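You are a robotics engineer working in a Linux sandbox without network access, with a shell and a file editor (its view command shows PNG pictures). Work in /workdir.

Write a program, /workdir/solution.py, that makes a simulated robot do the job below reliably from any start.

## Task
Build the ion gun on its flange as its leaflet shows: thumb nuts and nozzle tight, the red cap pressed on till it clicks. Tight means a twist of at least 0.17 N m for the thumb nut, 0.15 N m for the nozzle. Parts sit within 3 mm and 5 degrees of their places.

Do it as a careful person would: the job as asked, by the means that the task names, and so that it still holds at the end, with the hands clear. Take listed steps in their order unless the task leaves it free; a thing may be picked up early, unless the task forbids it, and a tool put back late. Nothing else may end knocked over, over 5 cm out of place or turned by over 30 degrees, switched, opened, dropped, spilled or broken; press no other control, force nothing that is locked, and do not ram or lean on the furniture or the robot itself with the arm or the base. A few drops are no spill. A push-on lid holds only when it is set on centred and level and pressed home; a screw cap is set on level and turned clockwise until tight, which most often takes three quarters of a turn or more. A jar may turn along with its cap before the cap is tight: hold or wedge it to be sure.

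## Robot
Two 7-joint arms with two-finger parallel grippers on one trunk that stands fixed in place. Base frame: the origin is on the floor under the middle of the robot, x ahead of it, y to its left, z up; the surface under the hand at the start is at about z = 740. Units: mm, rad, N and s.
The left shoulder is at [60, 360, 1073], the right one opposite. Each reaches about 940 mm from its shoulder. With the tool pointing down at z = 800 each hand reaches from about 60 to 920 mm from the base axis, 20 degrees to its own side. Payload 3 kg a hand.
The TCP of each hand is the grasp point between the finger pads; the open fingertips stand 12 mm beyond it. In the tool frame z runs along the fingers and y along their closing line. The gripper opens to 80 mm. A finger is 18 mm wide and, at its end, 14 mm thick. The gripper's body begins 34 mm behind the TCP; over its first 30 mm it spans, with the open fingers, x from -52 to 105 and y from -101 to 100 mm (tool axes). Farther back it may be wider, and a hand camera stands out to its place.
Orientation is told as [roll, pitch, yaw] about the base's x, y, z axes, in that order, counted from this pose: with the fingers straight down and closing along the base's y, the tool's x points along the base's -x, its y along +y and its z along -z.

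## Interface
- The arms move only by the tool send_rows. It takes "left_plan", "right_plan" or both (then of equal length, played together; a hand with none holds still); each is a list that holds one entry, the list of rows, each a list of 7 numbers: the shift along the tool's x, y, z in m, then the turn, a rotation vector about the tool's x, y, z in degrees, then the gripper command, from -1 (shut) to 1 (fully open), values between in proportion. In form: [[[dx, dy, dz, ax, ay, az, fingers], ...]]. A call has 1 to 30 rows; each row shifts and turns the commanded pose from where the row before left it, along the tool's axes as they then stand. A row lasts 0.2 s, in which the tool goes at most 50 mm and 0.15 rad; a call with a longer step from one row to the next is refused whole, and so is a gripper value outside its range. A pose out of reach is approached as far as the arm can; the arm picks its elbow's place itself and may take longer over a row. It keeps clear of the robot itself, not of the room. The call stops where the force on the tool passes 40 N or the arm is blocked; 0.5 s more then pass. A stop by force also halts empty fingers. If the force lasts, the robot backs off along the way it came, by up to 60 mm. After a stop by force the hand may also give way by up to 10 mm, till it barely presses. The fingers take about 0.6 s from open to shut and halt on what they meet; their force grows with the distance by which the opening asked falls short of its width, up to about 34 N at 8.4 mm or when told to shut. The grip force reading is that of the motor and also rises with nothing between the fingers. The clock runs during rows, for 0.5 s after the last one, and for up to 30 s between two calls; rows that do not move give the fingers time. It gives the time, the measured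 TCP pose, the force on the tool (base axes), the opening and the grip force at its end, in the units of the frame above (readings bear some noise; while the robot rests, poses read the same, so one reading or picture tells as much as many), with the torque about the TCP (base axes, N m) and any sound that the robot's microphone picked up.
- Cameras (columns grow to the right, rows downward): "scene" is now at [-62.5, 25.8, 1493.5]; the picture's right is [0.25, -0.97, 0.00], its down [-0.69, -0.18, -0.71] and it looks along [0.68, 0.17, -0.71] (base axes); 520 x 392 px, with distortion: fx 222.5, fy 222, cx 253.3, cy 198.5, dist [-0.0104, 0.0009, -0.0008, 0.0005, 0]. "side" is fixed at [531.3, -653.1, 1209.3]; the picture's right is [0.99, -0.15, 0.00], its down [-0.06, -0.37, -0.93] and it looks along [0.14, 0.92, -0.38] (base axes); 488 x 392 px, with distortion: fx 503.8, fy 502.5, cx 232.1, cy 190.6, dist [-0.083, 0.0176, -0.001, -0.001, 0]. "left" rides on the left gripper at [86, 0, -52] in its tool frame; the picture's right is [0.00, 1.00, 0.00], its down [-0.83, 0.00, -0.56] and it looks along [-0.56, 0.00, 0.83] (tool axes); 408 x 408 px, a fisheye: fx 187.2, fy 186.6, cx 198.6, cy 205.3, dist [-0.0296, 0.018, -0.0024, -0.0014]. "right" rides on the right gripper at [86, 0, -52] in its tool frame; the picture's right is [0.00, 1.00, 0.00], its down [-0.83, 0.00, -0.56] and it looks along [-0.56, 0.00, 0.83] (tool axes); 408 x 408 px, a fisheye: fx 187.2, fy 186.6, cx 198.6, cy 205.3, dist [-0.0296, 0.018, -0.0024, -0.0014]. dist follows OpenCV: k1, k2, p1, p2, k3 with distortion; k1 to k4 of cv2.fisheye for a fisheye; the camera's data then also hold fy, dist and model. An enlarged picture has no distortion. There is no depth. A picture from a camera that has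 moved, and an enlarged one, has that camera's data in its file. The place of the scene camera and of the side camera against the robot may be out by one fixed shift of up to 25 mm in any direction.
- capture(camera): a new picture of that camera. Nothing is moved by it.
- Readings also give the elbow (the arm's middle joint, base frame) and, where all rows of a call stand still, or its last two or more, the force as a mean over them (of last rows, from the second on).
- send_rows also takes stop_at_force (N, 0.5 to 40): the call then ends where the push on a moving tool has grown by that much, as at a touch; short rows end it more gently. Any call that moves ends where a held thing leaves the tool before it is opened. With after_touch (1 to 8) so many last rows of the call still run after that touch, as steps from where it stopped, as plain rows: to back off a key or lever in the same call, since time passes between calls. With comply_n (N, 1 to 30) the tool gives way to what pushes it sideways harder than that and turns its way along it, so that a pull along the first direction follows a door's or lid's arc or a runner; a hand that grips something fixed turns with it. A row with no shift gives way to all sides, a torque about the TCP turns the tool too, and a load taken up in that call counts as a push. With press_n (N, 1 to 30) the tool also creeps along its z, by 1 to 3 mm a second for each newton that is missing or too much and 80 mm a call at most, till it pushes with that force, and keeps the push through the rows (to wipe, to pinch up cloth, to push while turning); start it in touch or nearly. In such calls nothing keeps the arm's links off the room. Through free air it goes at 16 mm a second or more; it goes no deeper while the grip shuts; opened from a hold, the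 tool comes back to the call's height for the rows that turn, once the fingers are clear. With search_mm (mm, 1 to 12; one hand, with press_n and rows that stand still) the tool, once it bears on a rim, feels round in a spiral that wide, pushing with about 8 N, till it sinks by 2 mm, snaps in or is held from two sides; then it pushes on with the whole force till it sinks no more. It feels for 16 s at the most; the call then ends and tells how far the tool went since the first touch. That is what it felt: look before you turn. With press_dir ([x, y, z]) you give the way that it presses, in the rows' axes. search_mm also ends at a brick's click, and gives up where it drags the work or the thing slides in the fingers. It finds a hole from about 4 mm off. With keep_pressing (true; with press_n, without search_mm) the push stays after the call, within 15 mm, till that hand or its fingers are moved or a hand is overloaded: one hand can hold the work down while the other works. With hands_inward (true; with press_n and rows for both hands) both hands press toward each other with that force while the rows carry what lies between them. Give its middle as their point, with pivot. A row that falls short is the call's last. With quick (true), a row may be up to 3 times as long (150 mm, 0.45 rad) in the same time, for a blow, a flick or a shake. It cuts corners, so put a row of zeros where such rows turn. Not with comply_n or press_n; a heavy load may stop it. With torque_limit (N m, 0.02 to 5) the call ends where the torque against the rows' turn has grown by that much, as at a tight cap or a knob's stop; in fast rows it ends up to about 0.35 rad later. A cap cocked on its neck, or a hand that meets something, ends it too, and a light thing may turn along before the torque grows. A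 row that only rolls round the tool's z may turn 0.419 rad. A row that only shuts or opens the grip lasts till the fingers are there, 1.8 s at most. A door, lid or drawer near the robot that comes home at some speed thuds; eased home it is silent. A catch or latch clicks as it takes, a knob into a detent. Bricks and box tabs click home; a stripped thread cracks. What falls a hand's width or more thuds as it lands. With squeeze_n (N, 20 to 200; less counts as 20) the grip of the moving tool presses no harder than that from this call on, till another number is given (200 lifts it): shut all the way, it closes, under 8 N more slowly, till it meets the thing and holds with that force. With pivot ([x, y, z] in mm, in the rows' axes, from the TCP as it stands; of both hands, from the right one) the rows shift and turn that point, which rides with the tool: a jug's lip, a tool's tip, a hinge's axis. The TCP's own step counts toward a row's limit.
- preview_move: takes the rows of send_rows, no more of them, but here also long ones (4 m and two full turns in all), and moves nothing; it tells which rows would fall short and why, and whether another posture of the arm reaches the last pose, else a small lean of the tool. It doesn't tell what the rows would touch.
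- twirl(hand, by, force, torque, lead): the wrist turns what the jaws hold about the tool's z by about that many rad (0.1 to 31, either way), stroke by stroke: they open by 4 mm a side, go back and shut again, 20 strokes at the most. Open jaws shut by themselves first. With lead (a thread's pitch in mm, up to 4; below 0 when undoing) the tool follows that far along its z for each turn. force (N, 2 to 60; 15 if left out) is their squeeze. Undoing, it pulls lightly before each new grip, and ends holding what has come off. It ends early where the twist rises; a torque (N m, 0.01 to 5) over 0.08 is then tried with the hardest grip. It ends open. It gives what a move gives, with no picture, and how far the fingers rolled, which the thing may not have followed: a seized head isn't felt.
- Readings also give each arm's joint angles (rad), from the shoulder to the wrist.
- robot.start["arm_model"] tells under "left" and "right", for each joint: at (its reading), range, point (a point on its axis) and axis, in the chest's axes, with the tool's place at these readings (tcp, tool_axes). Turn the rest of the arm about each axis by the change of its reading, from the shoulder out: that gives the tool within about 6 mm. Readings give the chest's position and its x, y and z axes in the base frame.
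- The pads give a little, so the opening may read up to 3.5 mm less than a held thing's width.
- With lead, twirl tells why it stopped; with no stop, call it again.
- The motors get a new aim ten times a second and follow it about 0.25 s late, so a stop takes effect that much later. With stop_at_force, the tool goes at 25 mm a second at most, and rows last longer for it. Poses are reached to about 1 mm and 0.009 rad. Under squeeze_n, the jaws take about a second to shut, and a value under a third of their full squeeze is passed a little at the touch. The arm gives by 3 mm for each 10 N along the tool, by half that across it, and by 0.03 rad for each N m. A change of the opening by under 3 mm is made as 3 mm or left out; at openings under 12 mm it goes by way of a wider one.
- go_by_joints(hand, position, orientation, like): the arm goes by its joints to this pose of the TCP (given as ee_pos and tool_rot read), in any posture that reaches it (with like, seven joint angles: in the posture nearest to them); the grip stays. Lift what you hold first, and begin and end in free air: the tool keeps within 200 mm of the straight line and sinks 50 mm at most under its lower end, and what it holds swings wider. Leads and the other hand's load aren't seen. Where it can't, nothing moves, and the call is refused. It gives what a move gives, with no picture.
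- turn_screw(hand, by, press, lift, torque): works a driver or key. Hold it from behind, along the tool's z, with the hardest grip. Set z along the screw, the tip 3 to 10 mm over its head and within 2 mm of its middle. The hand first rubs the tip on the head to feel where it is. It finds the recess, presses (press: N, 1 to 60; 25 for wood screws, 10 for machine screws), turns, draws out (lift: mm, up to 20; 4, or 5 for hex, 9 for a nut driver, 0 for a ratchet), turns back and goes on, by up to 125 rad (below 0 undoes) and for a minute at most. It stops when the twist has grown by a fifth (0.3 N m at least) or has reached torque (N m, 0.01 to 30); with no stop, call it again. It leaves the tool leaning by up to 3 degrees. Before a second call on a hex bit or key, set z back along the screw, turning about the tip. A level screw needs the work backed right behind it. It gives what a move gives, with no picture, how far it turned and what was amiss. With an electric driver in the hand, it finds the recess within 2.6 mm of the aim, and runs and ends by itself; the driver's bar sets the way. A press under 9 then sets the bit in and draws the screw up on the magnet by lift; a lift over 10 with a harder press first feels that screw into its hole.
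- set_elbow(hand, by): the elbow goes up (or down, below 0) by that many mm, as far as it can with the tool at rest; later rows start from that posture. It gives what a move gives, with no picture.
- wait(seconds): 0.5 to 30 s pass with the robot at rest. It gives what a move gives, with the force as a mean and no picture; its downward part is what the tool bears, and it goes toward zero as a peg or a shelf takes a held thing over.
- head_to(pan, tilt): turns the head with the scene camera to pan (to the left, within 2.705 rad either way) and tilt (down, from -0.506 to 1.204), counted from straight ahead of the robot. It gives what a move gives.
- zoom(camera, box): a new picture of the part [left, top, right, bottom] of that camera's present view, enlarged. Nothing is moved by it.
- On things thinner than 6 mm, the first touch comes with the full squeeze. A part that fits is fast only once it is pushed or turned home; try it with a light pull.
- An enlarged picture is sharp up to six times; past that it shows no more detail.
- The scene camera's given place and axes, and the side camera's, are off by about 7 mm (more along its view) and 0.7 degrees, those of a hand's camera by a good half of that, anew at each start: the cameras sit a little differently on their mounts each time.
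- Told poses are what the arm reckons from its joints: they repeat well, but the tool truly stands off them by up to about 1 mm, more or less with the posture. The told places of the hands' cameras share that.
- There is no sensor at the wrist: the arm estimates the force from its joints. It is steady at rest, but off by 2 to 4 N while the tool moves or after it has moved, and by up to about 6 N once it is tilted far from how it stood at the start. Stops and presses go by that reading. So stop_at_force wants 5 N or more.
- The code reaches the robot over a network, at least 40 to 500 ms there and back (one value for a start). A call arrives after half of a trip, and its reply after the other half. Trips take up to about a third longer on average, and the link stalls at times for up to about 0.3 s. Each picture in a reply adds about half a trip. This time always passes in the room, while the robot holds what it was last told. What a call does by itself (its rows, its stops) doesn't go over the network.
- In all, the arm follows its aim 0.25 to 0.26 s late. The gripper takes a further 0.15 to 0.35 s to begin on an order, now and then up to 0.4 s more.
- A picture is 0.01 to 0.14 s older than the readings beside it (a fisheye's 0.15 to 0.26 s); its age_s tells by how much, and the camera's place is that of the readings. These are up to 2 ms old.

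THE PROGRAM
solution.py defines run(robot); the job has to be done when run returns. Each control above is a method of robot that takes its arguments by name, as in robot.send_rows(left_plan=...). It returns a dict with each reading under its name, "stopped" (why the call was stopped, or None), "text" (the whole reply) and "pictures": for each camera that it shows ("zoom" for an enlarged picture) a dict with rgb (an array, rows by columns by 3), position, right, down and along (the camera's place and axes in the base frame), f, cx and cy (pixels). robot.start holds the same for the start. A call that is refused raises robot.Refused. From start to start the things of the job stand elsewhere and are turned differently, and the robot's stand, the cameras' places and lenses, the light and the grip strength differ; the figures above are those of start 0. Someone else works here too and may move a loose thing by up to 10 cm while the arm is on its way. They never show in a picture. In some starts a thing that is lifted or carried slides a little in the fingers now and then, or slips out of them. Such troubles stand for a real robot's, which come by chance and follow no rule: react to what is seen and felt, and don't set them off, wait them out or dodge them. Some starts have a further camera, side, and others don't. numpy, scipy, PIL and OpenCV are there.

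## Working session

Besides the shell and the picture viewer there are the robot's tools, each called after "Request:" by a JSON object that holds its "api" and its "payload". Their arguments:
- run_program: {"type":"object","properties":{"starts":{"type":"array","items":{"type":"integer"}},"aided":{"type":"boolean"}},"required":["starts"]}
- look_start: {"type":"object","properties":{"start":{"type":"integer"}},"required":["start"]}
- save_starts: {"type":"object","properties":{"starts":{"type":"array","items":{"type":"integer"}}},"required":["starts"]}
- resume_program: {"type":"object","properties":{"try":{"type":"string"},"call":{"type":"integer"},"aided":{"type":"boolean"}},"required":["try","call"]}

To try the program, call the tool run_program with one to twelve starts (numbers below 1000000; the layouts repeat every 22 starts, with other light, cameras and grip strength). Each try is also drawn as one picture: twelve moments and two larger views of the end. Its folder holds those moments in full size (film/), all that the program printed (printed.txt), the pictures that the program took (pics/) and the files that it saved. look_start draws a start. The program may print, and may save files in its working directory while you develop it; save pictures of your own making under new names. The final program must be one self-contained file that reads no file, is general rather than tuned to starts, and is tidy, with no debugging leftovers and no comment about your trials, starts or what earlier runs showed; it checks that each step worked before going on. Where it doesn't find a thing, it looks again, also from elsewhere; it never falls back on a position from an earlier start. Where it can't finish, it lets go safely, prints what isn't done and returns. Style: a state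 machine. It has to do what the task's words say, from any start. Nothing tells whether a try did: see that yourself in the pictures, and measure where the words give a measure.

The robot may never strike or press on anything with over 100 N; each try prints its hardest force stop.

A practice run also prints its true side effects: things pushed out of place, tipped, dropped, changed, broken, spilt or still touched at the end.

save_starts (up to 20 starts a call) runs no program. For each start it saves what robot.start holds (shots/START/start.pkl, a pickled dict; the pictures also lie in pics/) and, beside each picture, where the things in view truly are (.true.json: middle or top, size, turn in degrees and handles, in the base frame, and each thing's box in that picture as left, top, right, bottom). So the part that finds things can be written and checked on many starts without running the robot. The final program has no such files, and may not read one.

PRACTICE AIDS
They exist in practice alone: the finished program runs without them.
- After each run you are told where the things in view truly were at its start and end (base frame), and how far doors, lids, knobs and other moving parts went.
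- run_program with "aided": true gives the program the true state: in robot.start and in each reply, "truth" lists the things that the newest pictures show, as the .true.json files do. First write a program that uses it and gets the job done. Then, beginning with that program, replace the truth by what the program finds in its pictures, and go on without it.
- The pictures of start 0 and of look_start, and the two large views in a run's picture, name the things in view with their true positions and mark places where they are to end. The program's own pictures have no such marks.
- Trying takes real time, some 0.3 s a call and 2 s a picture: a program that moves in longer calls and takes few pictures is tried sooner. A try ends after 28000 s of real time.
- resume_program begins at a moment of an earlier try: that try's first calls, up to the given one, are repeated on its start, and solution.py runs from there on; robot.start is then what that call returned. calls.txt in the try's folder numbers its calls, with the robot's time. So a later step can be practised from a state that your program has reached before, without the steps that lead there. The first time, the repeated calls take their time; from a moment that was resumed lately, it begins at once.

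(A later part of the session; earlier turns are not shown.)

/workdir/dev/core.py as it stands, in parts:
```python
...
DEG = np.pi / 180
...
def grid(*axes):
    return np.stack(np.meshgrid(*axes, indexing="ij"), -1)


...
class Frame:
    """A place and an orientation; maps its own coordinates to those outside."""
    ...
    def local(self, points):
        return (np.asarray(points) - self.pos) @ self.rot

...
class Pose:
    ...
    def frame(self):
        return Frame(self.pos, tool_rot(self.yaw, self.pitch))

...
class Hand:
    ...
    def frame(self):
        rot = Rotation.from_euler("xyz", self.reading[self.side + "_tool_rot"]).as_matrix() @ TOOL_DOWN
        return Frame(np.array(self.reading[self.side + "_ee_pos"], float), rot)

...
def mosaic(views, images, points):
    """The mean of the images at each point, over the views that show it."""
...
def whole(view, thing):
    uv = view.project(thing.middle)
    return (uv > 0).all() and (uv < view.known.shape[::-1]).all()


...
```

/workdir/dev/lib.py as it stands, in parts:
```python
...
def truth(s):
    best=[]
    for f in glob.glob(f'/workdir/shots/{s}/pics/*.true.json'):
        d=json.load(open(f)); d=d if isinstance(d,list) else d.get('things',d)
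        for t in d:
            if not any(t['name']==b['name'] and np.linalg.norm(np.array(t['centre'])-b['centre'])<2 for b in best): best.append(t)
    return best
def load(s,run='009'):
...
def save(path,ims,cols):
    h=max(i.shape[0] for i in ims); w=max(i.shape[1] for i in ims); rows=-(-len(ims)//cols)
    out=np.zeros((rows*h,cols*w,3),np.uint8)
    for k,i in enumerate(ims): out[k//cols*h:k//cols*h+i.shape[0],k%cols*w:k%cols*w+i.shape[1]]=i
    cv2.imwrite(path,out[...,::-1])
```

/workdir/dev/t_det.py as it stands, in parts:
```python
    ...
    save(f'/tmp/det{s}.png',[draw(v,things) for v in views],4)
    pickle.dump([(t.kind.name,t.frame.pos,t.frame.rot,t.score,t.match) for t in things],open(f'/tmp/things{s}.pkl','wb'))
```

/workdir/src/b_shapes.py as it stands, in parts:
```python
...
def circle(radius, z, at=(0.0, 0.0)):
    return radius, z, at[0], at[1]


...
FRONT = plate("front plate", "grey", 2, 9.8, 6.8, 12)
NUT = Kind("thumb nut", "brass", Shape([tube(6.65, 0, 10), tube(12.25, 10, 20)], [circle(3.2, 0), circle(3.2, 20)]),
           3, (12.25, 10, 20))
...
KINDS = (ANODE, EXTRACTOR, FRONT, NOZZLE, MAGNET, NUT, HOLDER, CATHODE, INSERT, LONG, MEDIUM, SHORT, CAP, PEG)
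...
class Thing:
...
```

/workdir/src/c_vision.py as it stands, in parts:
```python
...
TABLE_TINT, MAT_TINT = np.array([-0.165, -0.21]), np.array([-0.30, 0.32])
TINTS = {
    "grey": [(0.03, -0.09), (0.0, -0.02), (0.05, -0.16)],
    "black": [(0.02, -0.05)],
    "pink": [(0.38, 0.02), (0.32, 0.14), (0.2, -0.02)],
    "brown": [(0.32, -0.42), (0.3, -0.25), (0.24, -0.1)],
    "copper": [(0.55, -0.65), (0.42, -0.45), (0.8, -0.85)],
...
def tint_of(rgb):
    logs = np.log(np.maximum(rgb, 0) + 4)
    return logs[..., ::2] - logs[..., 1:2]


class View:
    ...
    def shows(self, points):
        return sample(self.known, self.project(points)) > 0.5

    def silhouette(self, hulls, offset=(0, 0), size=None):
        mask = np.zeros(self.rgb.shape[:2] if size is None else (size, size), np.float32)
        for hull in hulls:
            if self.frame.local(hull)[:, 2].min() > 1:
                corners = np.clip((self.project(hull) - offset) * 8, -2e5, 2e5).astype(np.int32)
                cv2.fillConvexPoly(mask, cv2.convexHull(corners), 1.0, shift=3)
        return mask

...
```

View /tmp/c.png

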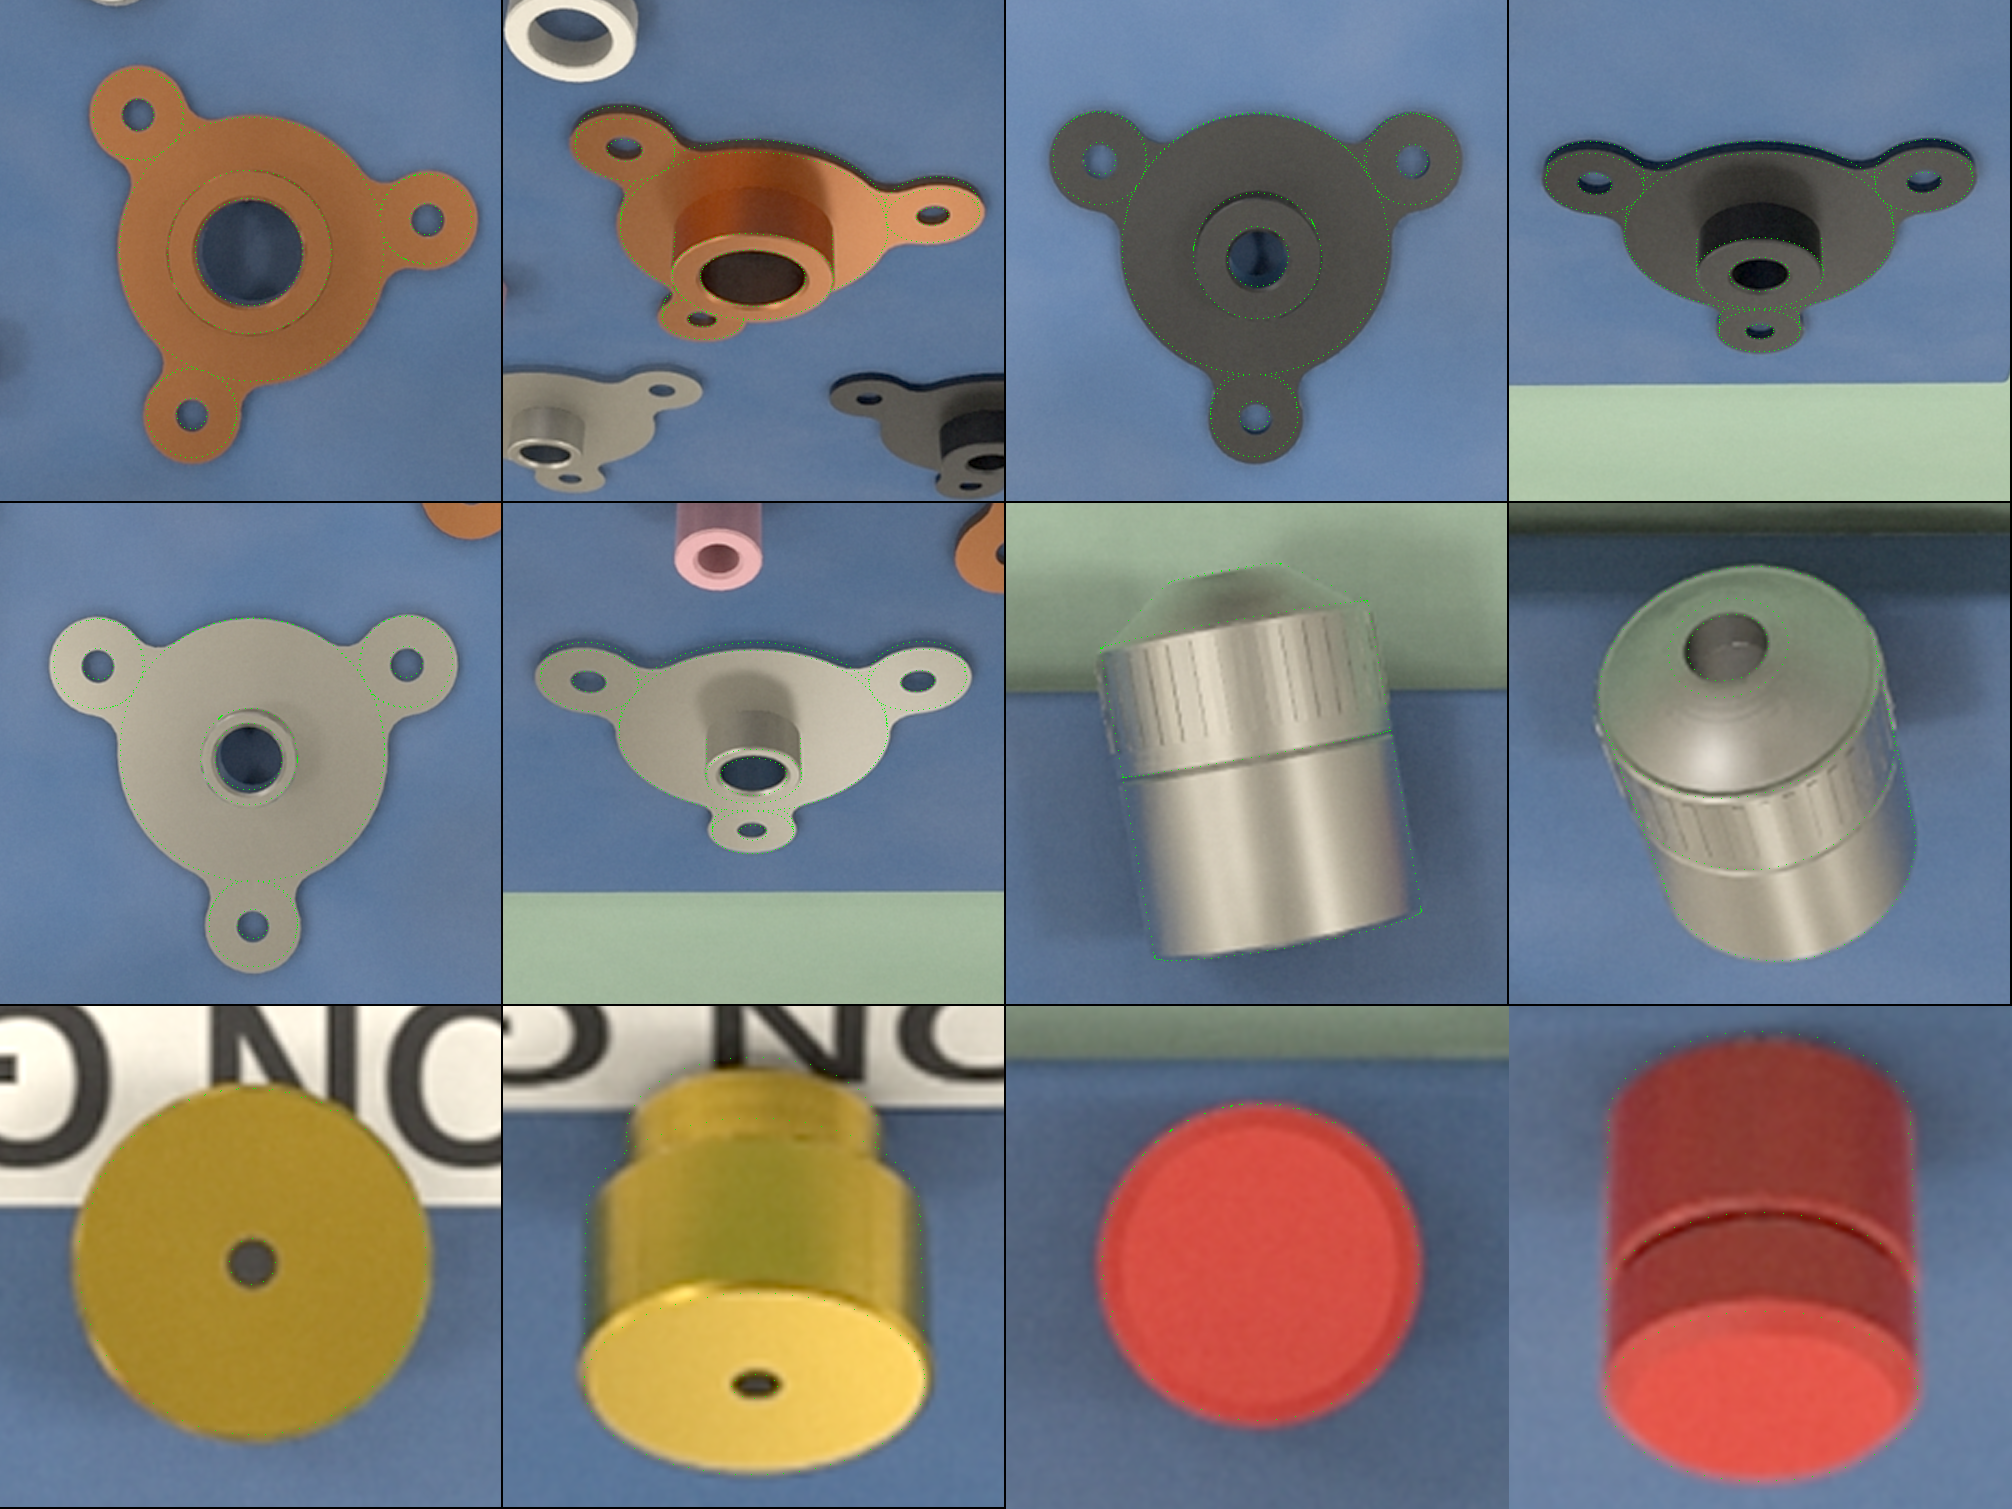

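```bash
cd /workdir/dev && cat > t_lab.py <<'EOF'
from lib import *
ims=[]
for s in (1,2,6,7,8,10,12,15,17,18,19):
    D,H,b,views=load(s)
    P=b.flange(grid(np.arange(-215,200,1.),np.arange(-470,400,1.),[0.])[:,:,0]); P[...,2]=b.mat_z
    im=np.dstack([mosaic(views,[v.rgb[...,c] for v in views],P) for c in range(3)])
    ims.append(np.clip(im,0,255).astype(np.uint8)[::-1,::-1].copy()); cv2.putText(ims[-1],str(s),(10,30),0,1,(255,0,0),2)
    print(s,b.flange.pos,round(b.flange.heading/DEG,1),b.flange.local(np.c_[b.mat,np.zeros(4)])[:,:2].round().tolist())
save('/tmp/c.png',[cv2.resize(i,None,fx=.75,fy=.75,interpolation=cv2.INTER_AREA) for i in ims],3)
EOF
python3 t_lab.py
```

```text
1 [699.66 118.27 769.84] 5.6 [[-134.0, 309.0], [-136.0, -309.0], [132.0, -310.0], [133.0, 309.0]]
2 [698.74  34.4  771.28] -0.5 [[-135.0, -310.0], [133.0, -310.0], [133.0, 309.0], [-135.0, 309.0]]
6 [710.81  10.99 771.04] -4.7 [[-136.0, -308.0], [132.0, -308.0], [132.0, 309.0], [-135.0, 309.0]]
7 [691.82 109.28 771.2 ] 2.2 [[-134.0, 309.0], [-135.0, -308.0], [132.0, -309.0], [132.0, 308.0]]
8 [708.72  50.63 770.29] -4.7 [[-136.0, -309.0], [132.0, -310.0], [133.0, 309.0], [-135.0, 310.0]]
10 [698.55 -30.6  770.16] -6.1 [[-134.0, -311.0], [135.0, -310.0], [133.0, 309.0], [-136.0, 308.0]]
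12 [735.24  89.1  771.68] -6.1 [[-134.0, -311.0], [135.0, -310.0], [133.0, 310.0], [-136.0, 309.0]]
15 [703.99 123.8  770.88] 5.8 [[-135.0, 308.0], [-133.0, -309.0], [134.0, -309.0], [133.0, 309.0]]
17 [728.08  14.76 770.08] -5.6 [[-136.0, -310.0], [132.0, -309.0], [131.0, 310.0], [-137.0, 310.0]]
18 [730.2   82.43 771.28] -6.0 [[-134.0, -310.0], [134.0, -309.0], [131.0, 309.0], [-136.0, 308.0]]
19 [706.71 126.8  770.16] 1.0 [[-135.0, 309.0], [-134.0, -310.0], [134.0, -309.0], [133.0, 310.0]]
```

View /tmp/c.png

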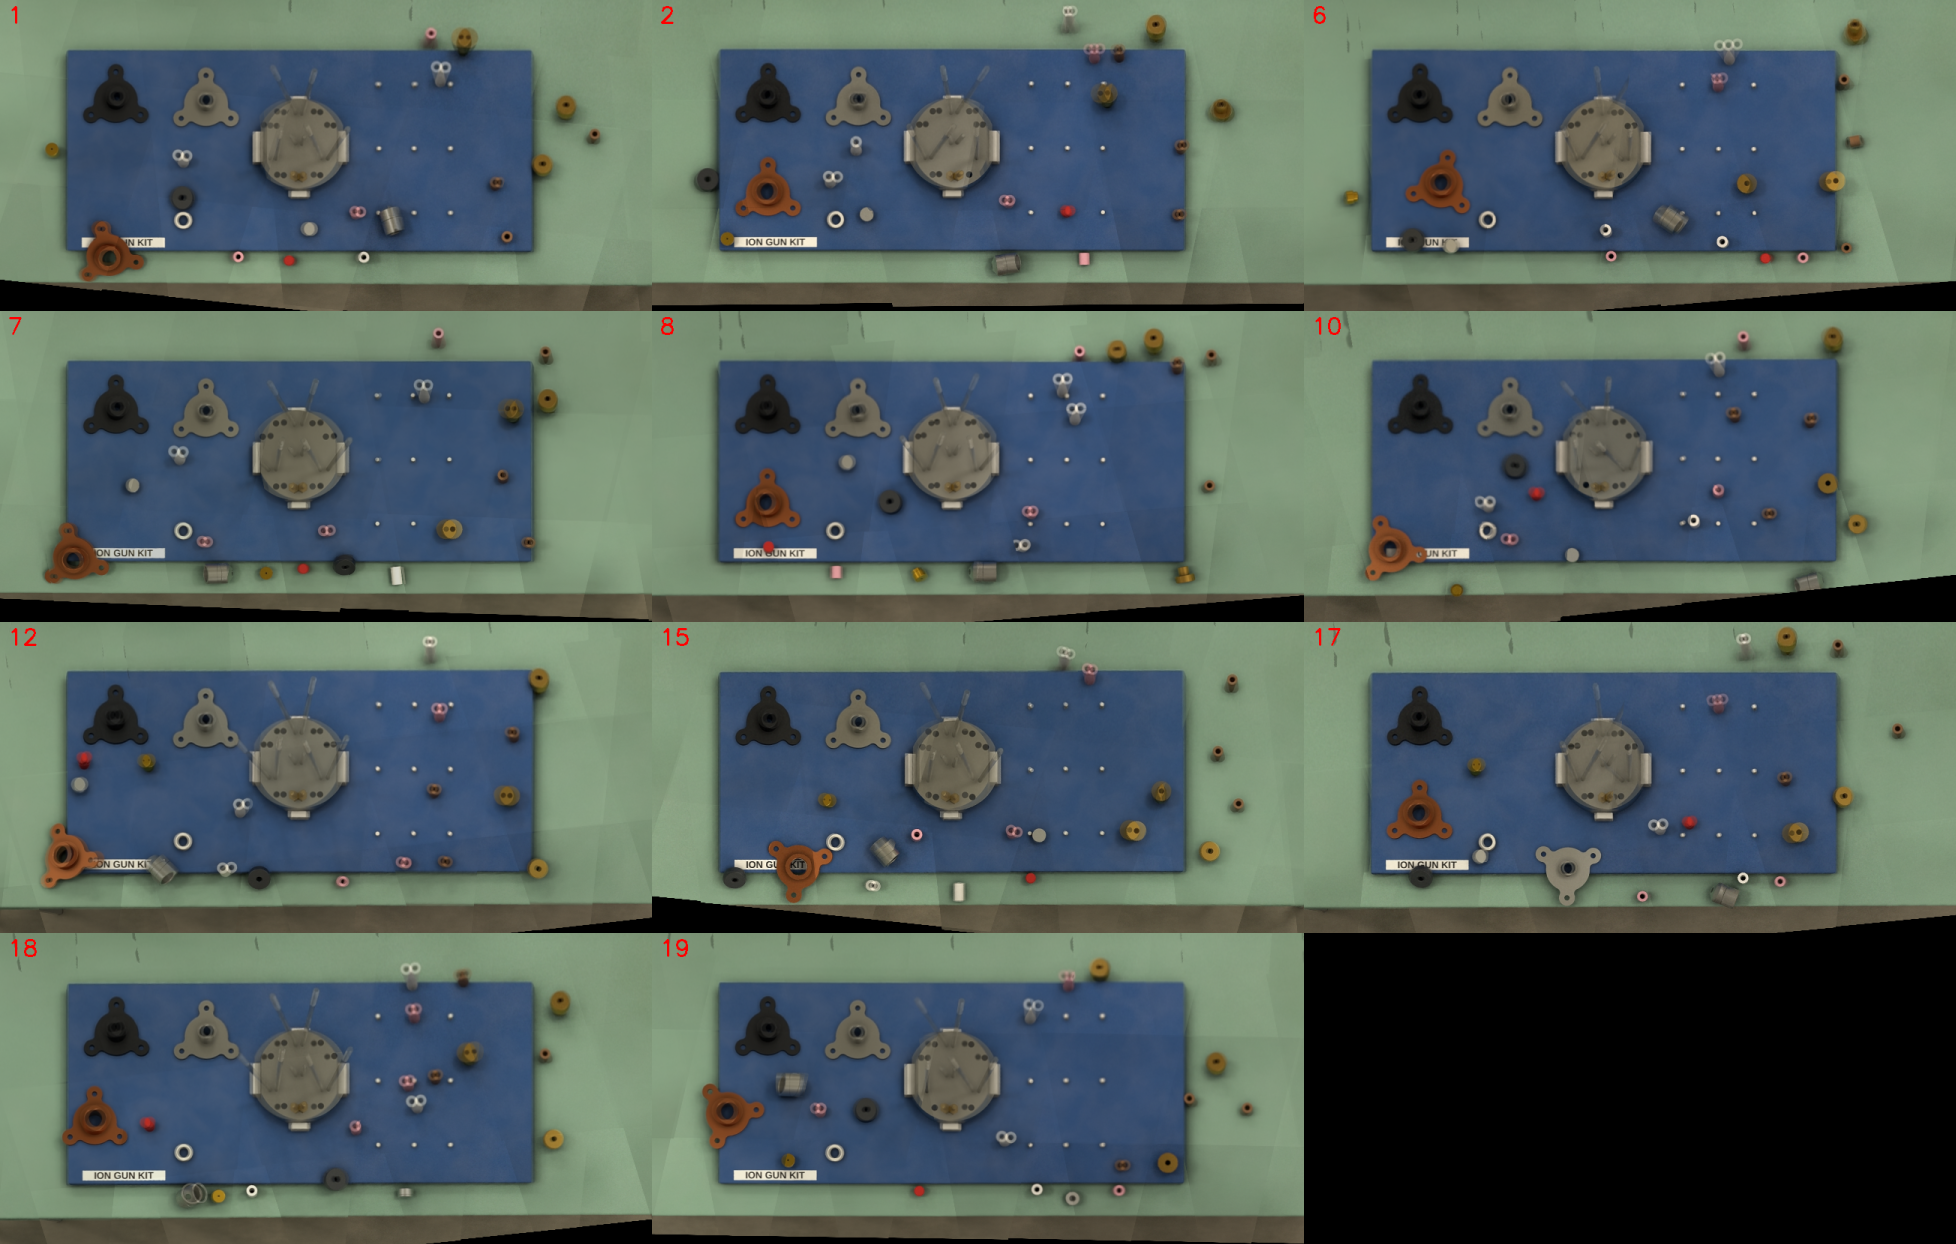

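```bash
cd /workdir/dev && cat > t_fix.py <<'EOF'
from lib import *
KN={k.name:k for k in KINDS}; pegs=[];hold=[];T={}; prof=[]
for s in (1,2,6,7,8,10,12,15,17,18,19):
    D,H,b,views=load(s); tr=truth(s)
    for n,p,R,sc,m in pickle.load(open(f'/tmp/things{s}.pkl','rb')):
        t=Thing(KN[n],Frame(p,R),sc,m)
        if n=='peg' and m>.7: pegs.append(b.flange.local(t.middle))
        if n=='holder' and m>.8: hold.append(b.flange.local(t.middle))
        ok=any(x['name']==n and np.linalg.norm(x['centre']-t.middle)<12 for x in tr) or (n in('red cap','thumb nut') and m>.75) or (n=='nozzle' and sc>85)
        if ok:
            for v in views:
                if whole(v,t) if 0 else v.shows(t.middle):
                    mk=cv2.erode(v.silhouette([t.frame(h) for h in t.kind.shape.hulls]),np.ones((3,3)))*v.known>0
                    px=cv2.GaussianBlur(v.rgb,(0,0),.7)[mk]
                    if len(px): T.setdefault(n,[]).append(px[np.random.randint(len(px),size=60)])
    P=b.flange(grid(np.arange(-150,150,.5),np.arange(-325,325,.5),[0.])[:,:,0]); P[...,2]=b.mat_z
    prof.append(np.dstack([mosaic(views,[v.rgb[...,c] for v in views],P) for c in range(3)]))
pegs=np.array(pegs)
for x in(-86,0,86):
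    for y in(-106,-154,-202): q=pegs[np.linalg.norm(pegs[:,:2]-(x,y),axis=1)<6]; print(len(q),np.median(q,0))
print('holder',np.median(hold,0))
M=np.median(prof,0); X=np.arange(-150,150,.5);Y=np.arange(-325,325,.5)
def pk(a,ax,lo,hi):
    g=np.abs(np.gradient(a)); k=(ax>lo)&(ax<hi); return ax[k][g[k].argmax()]
cx=M[:,100:200,1].mean(1); cy=M[350:450,:,1].mean(0); print('mat',pk(cx,X,-145,-128),pk(cx,X,125,145),pk(cy,Y,-320,-300),pk(cy,Y,300,320))
lx=M[:,1030:1200,0].mean(1); ly=M[38:60,:,0].mean(0); print('label',pk(lx,X,-133,-127),pk(lx,X,-120,-110),pk(ly,Y,170,185),pk(ly,Y,285,300))
cv2.imwrite('/tmp/c2.png',M[::-1,::-1,::-1].astype(np.uint8))
ims=[]
for n,v in T.items():
    px=np.vstack(v); t=tint_of(px); im=np.zeros((400,400,3),np.uint8)+40
    f=lambda a:(int(100+a[0]*150),int(100-a[1]*150))
    for g in np.arange(-2,2.1,.5): cv2.line(im,f((g,-3)),f((g,3)),(70,70,70)); cv2.line(im,f((-3,g)),f((3,g)),(70,70,70))
    for a,c in zip(t,px): cv2.circle(im,f(a),0,np.clip(c*1.5,0,255).tolist(),-1)
    for a in TINTS[KN[n].colour]: cv2.circle(im,f(a),int(150*1.3*(.11+.12*np.hypot(*a))),(255,255,0),1)
    cv2.circle(im,f(TABLE_TINT),3,(0,255,0),-1); cv2.circle(im,f(MAT_TINT),3,(0,0,255),-1)
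    cv2.putText(im,n+' '+str(np.percentile(px.mean(1),(10,50,90)).round()),(5,390),0,.5,(255,255,255)); ims.append(im)
save('/tmp/c.png',ims,4)
EOF
python3 t_fix.py
```

```text
10 [ -84.2  -104.76  -15.53]
10 [ -84.38 -152.95  -15.56]
10 [ -84.1  -201.08  -15.47]
10 [   1.07 -105.03  -16.15]
10 [   1.32 -152.98  -15.93]
11 [   1.45 -201.04  -15.85]
6 [  85.28 -105.5   -15.63]
3 [  86.52 -153.07  -15.59]
8 [  86.27 -200.91  -15.66]
holder [-94.5  154.73 -14.92]
mat -137.0 134.0 -313.0 311.5
label -130.0 -117.0 180.0 289.5
```

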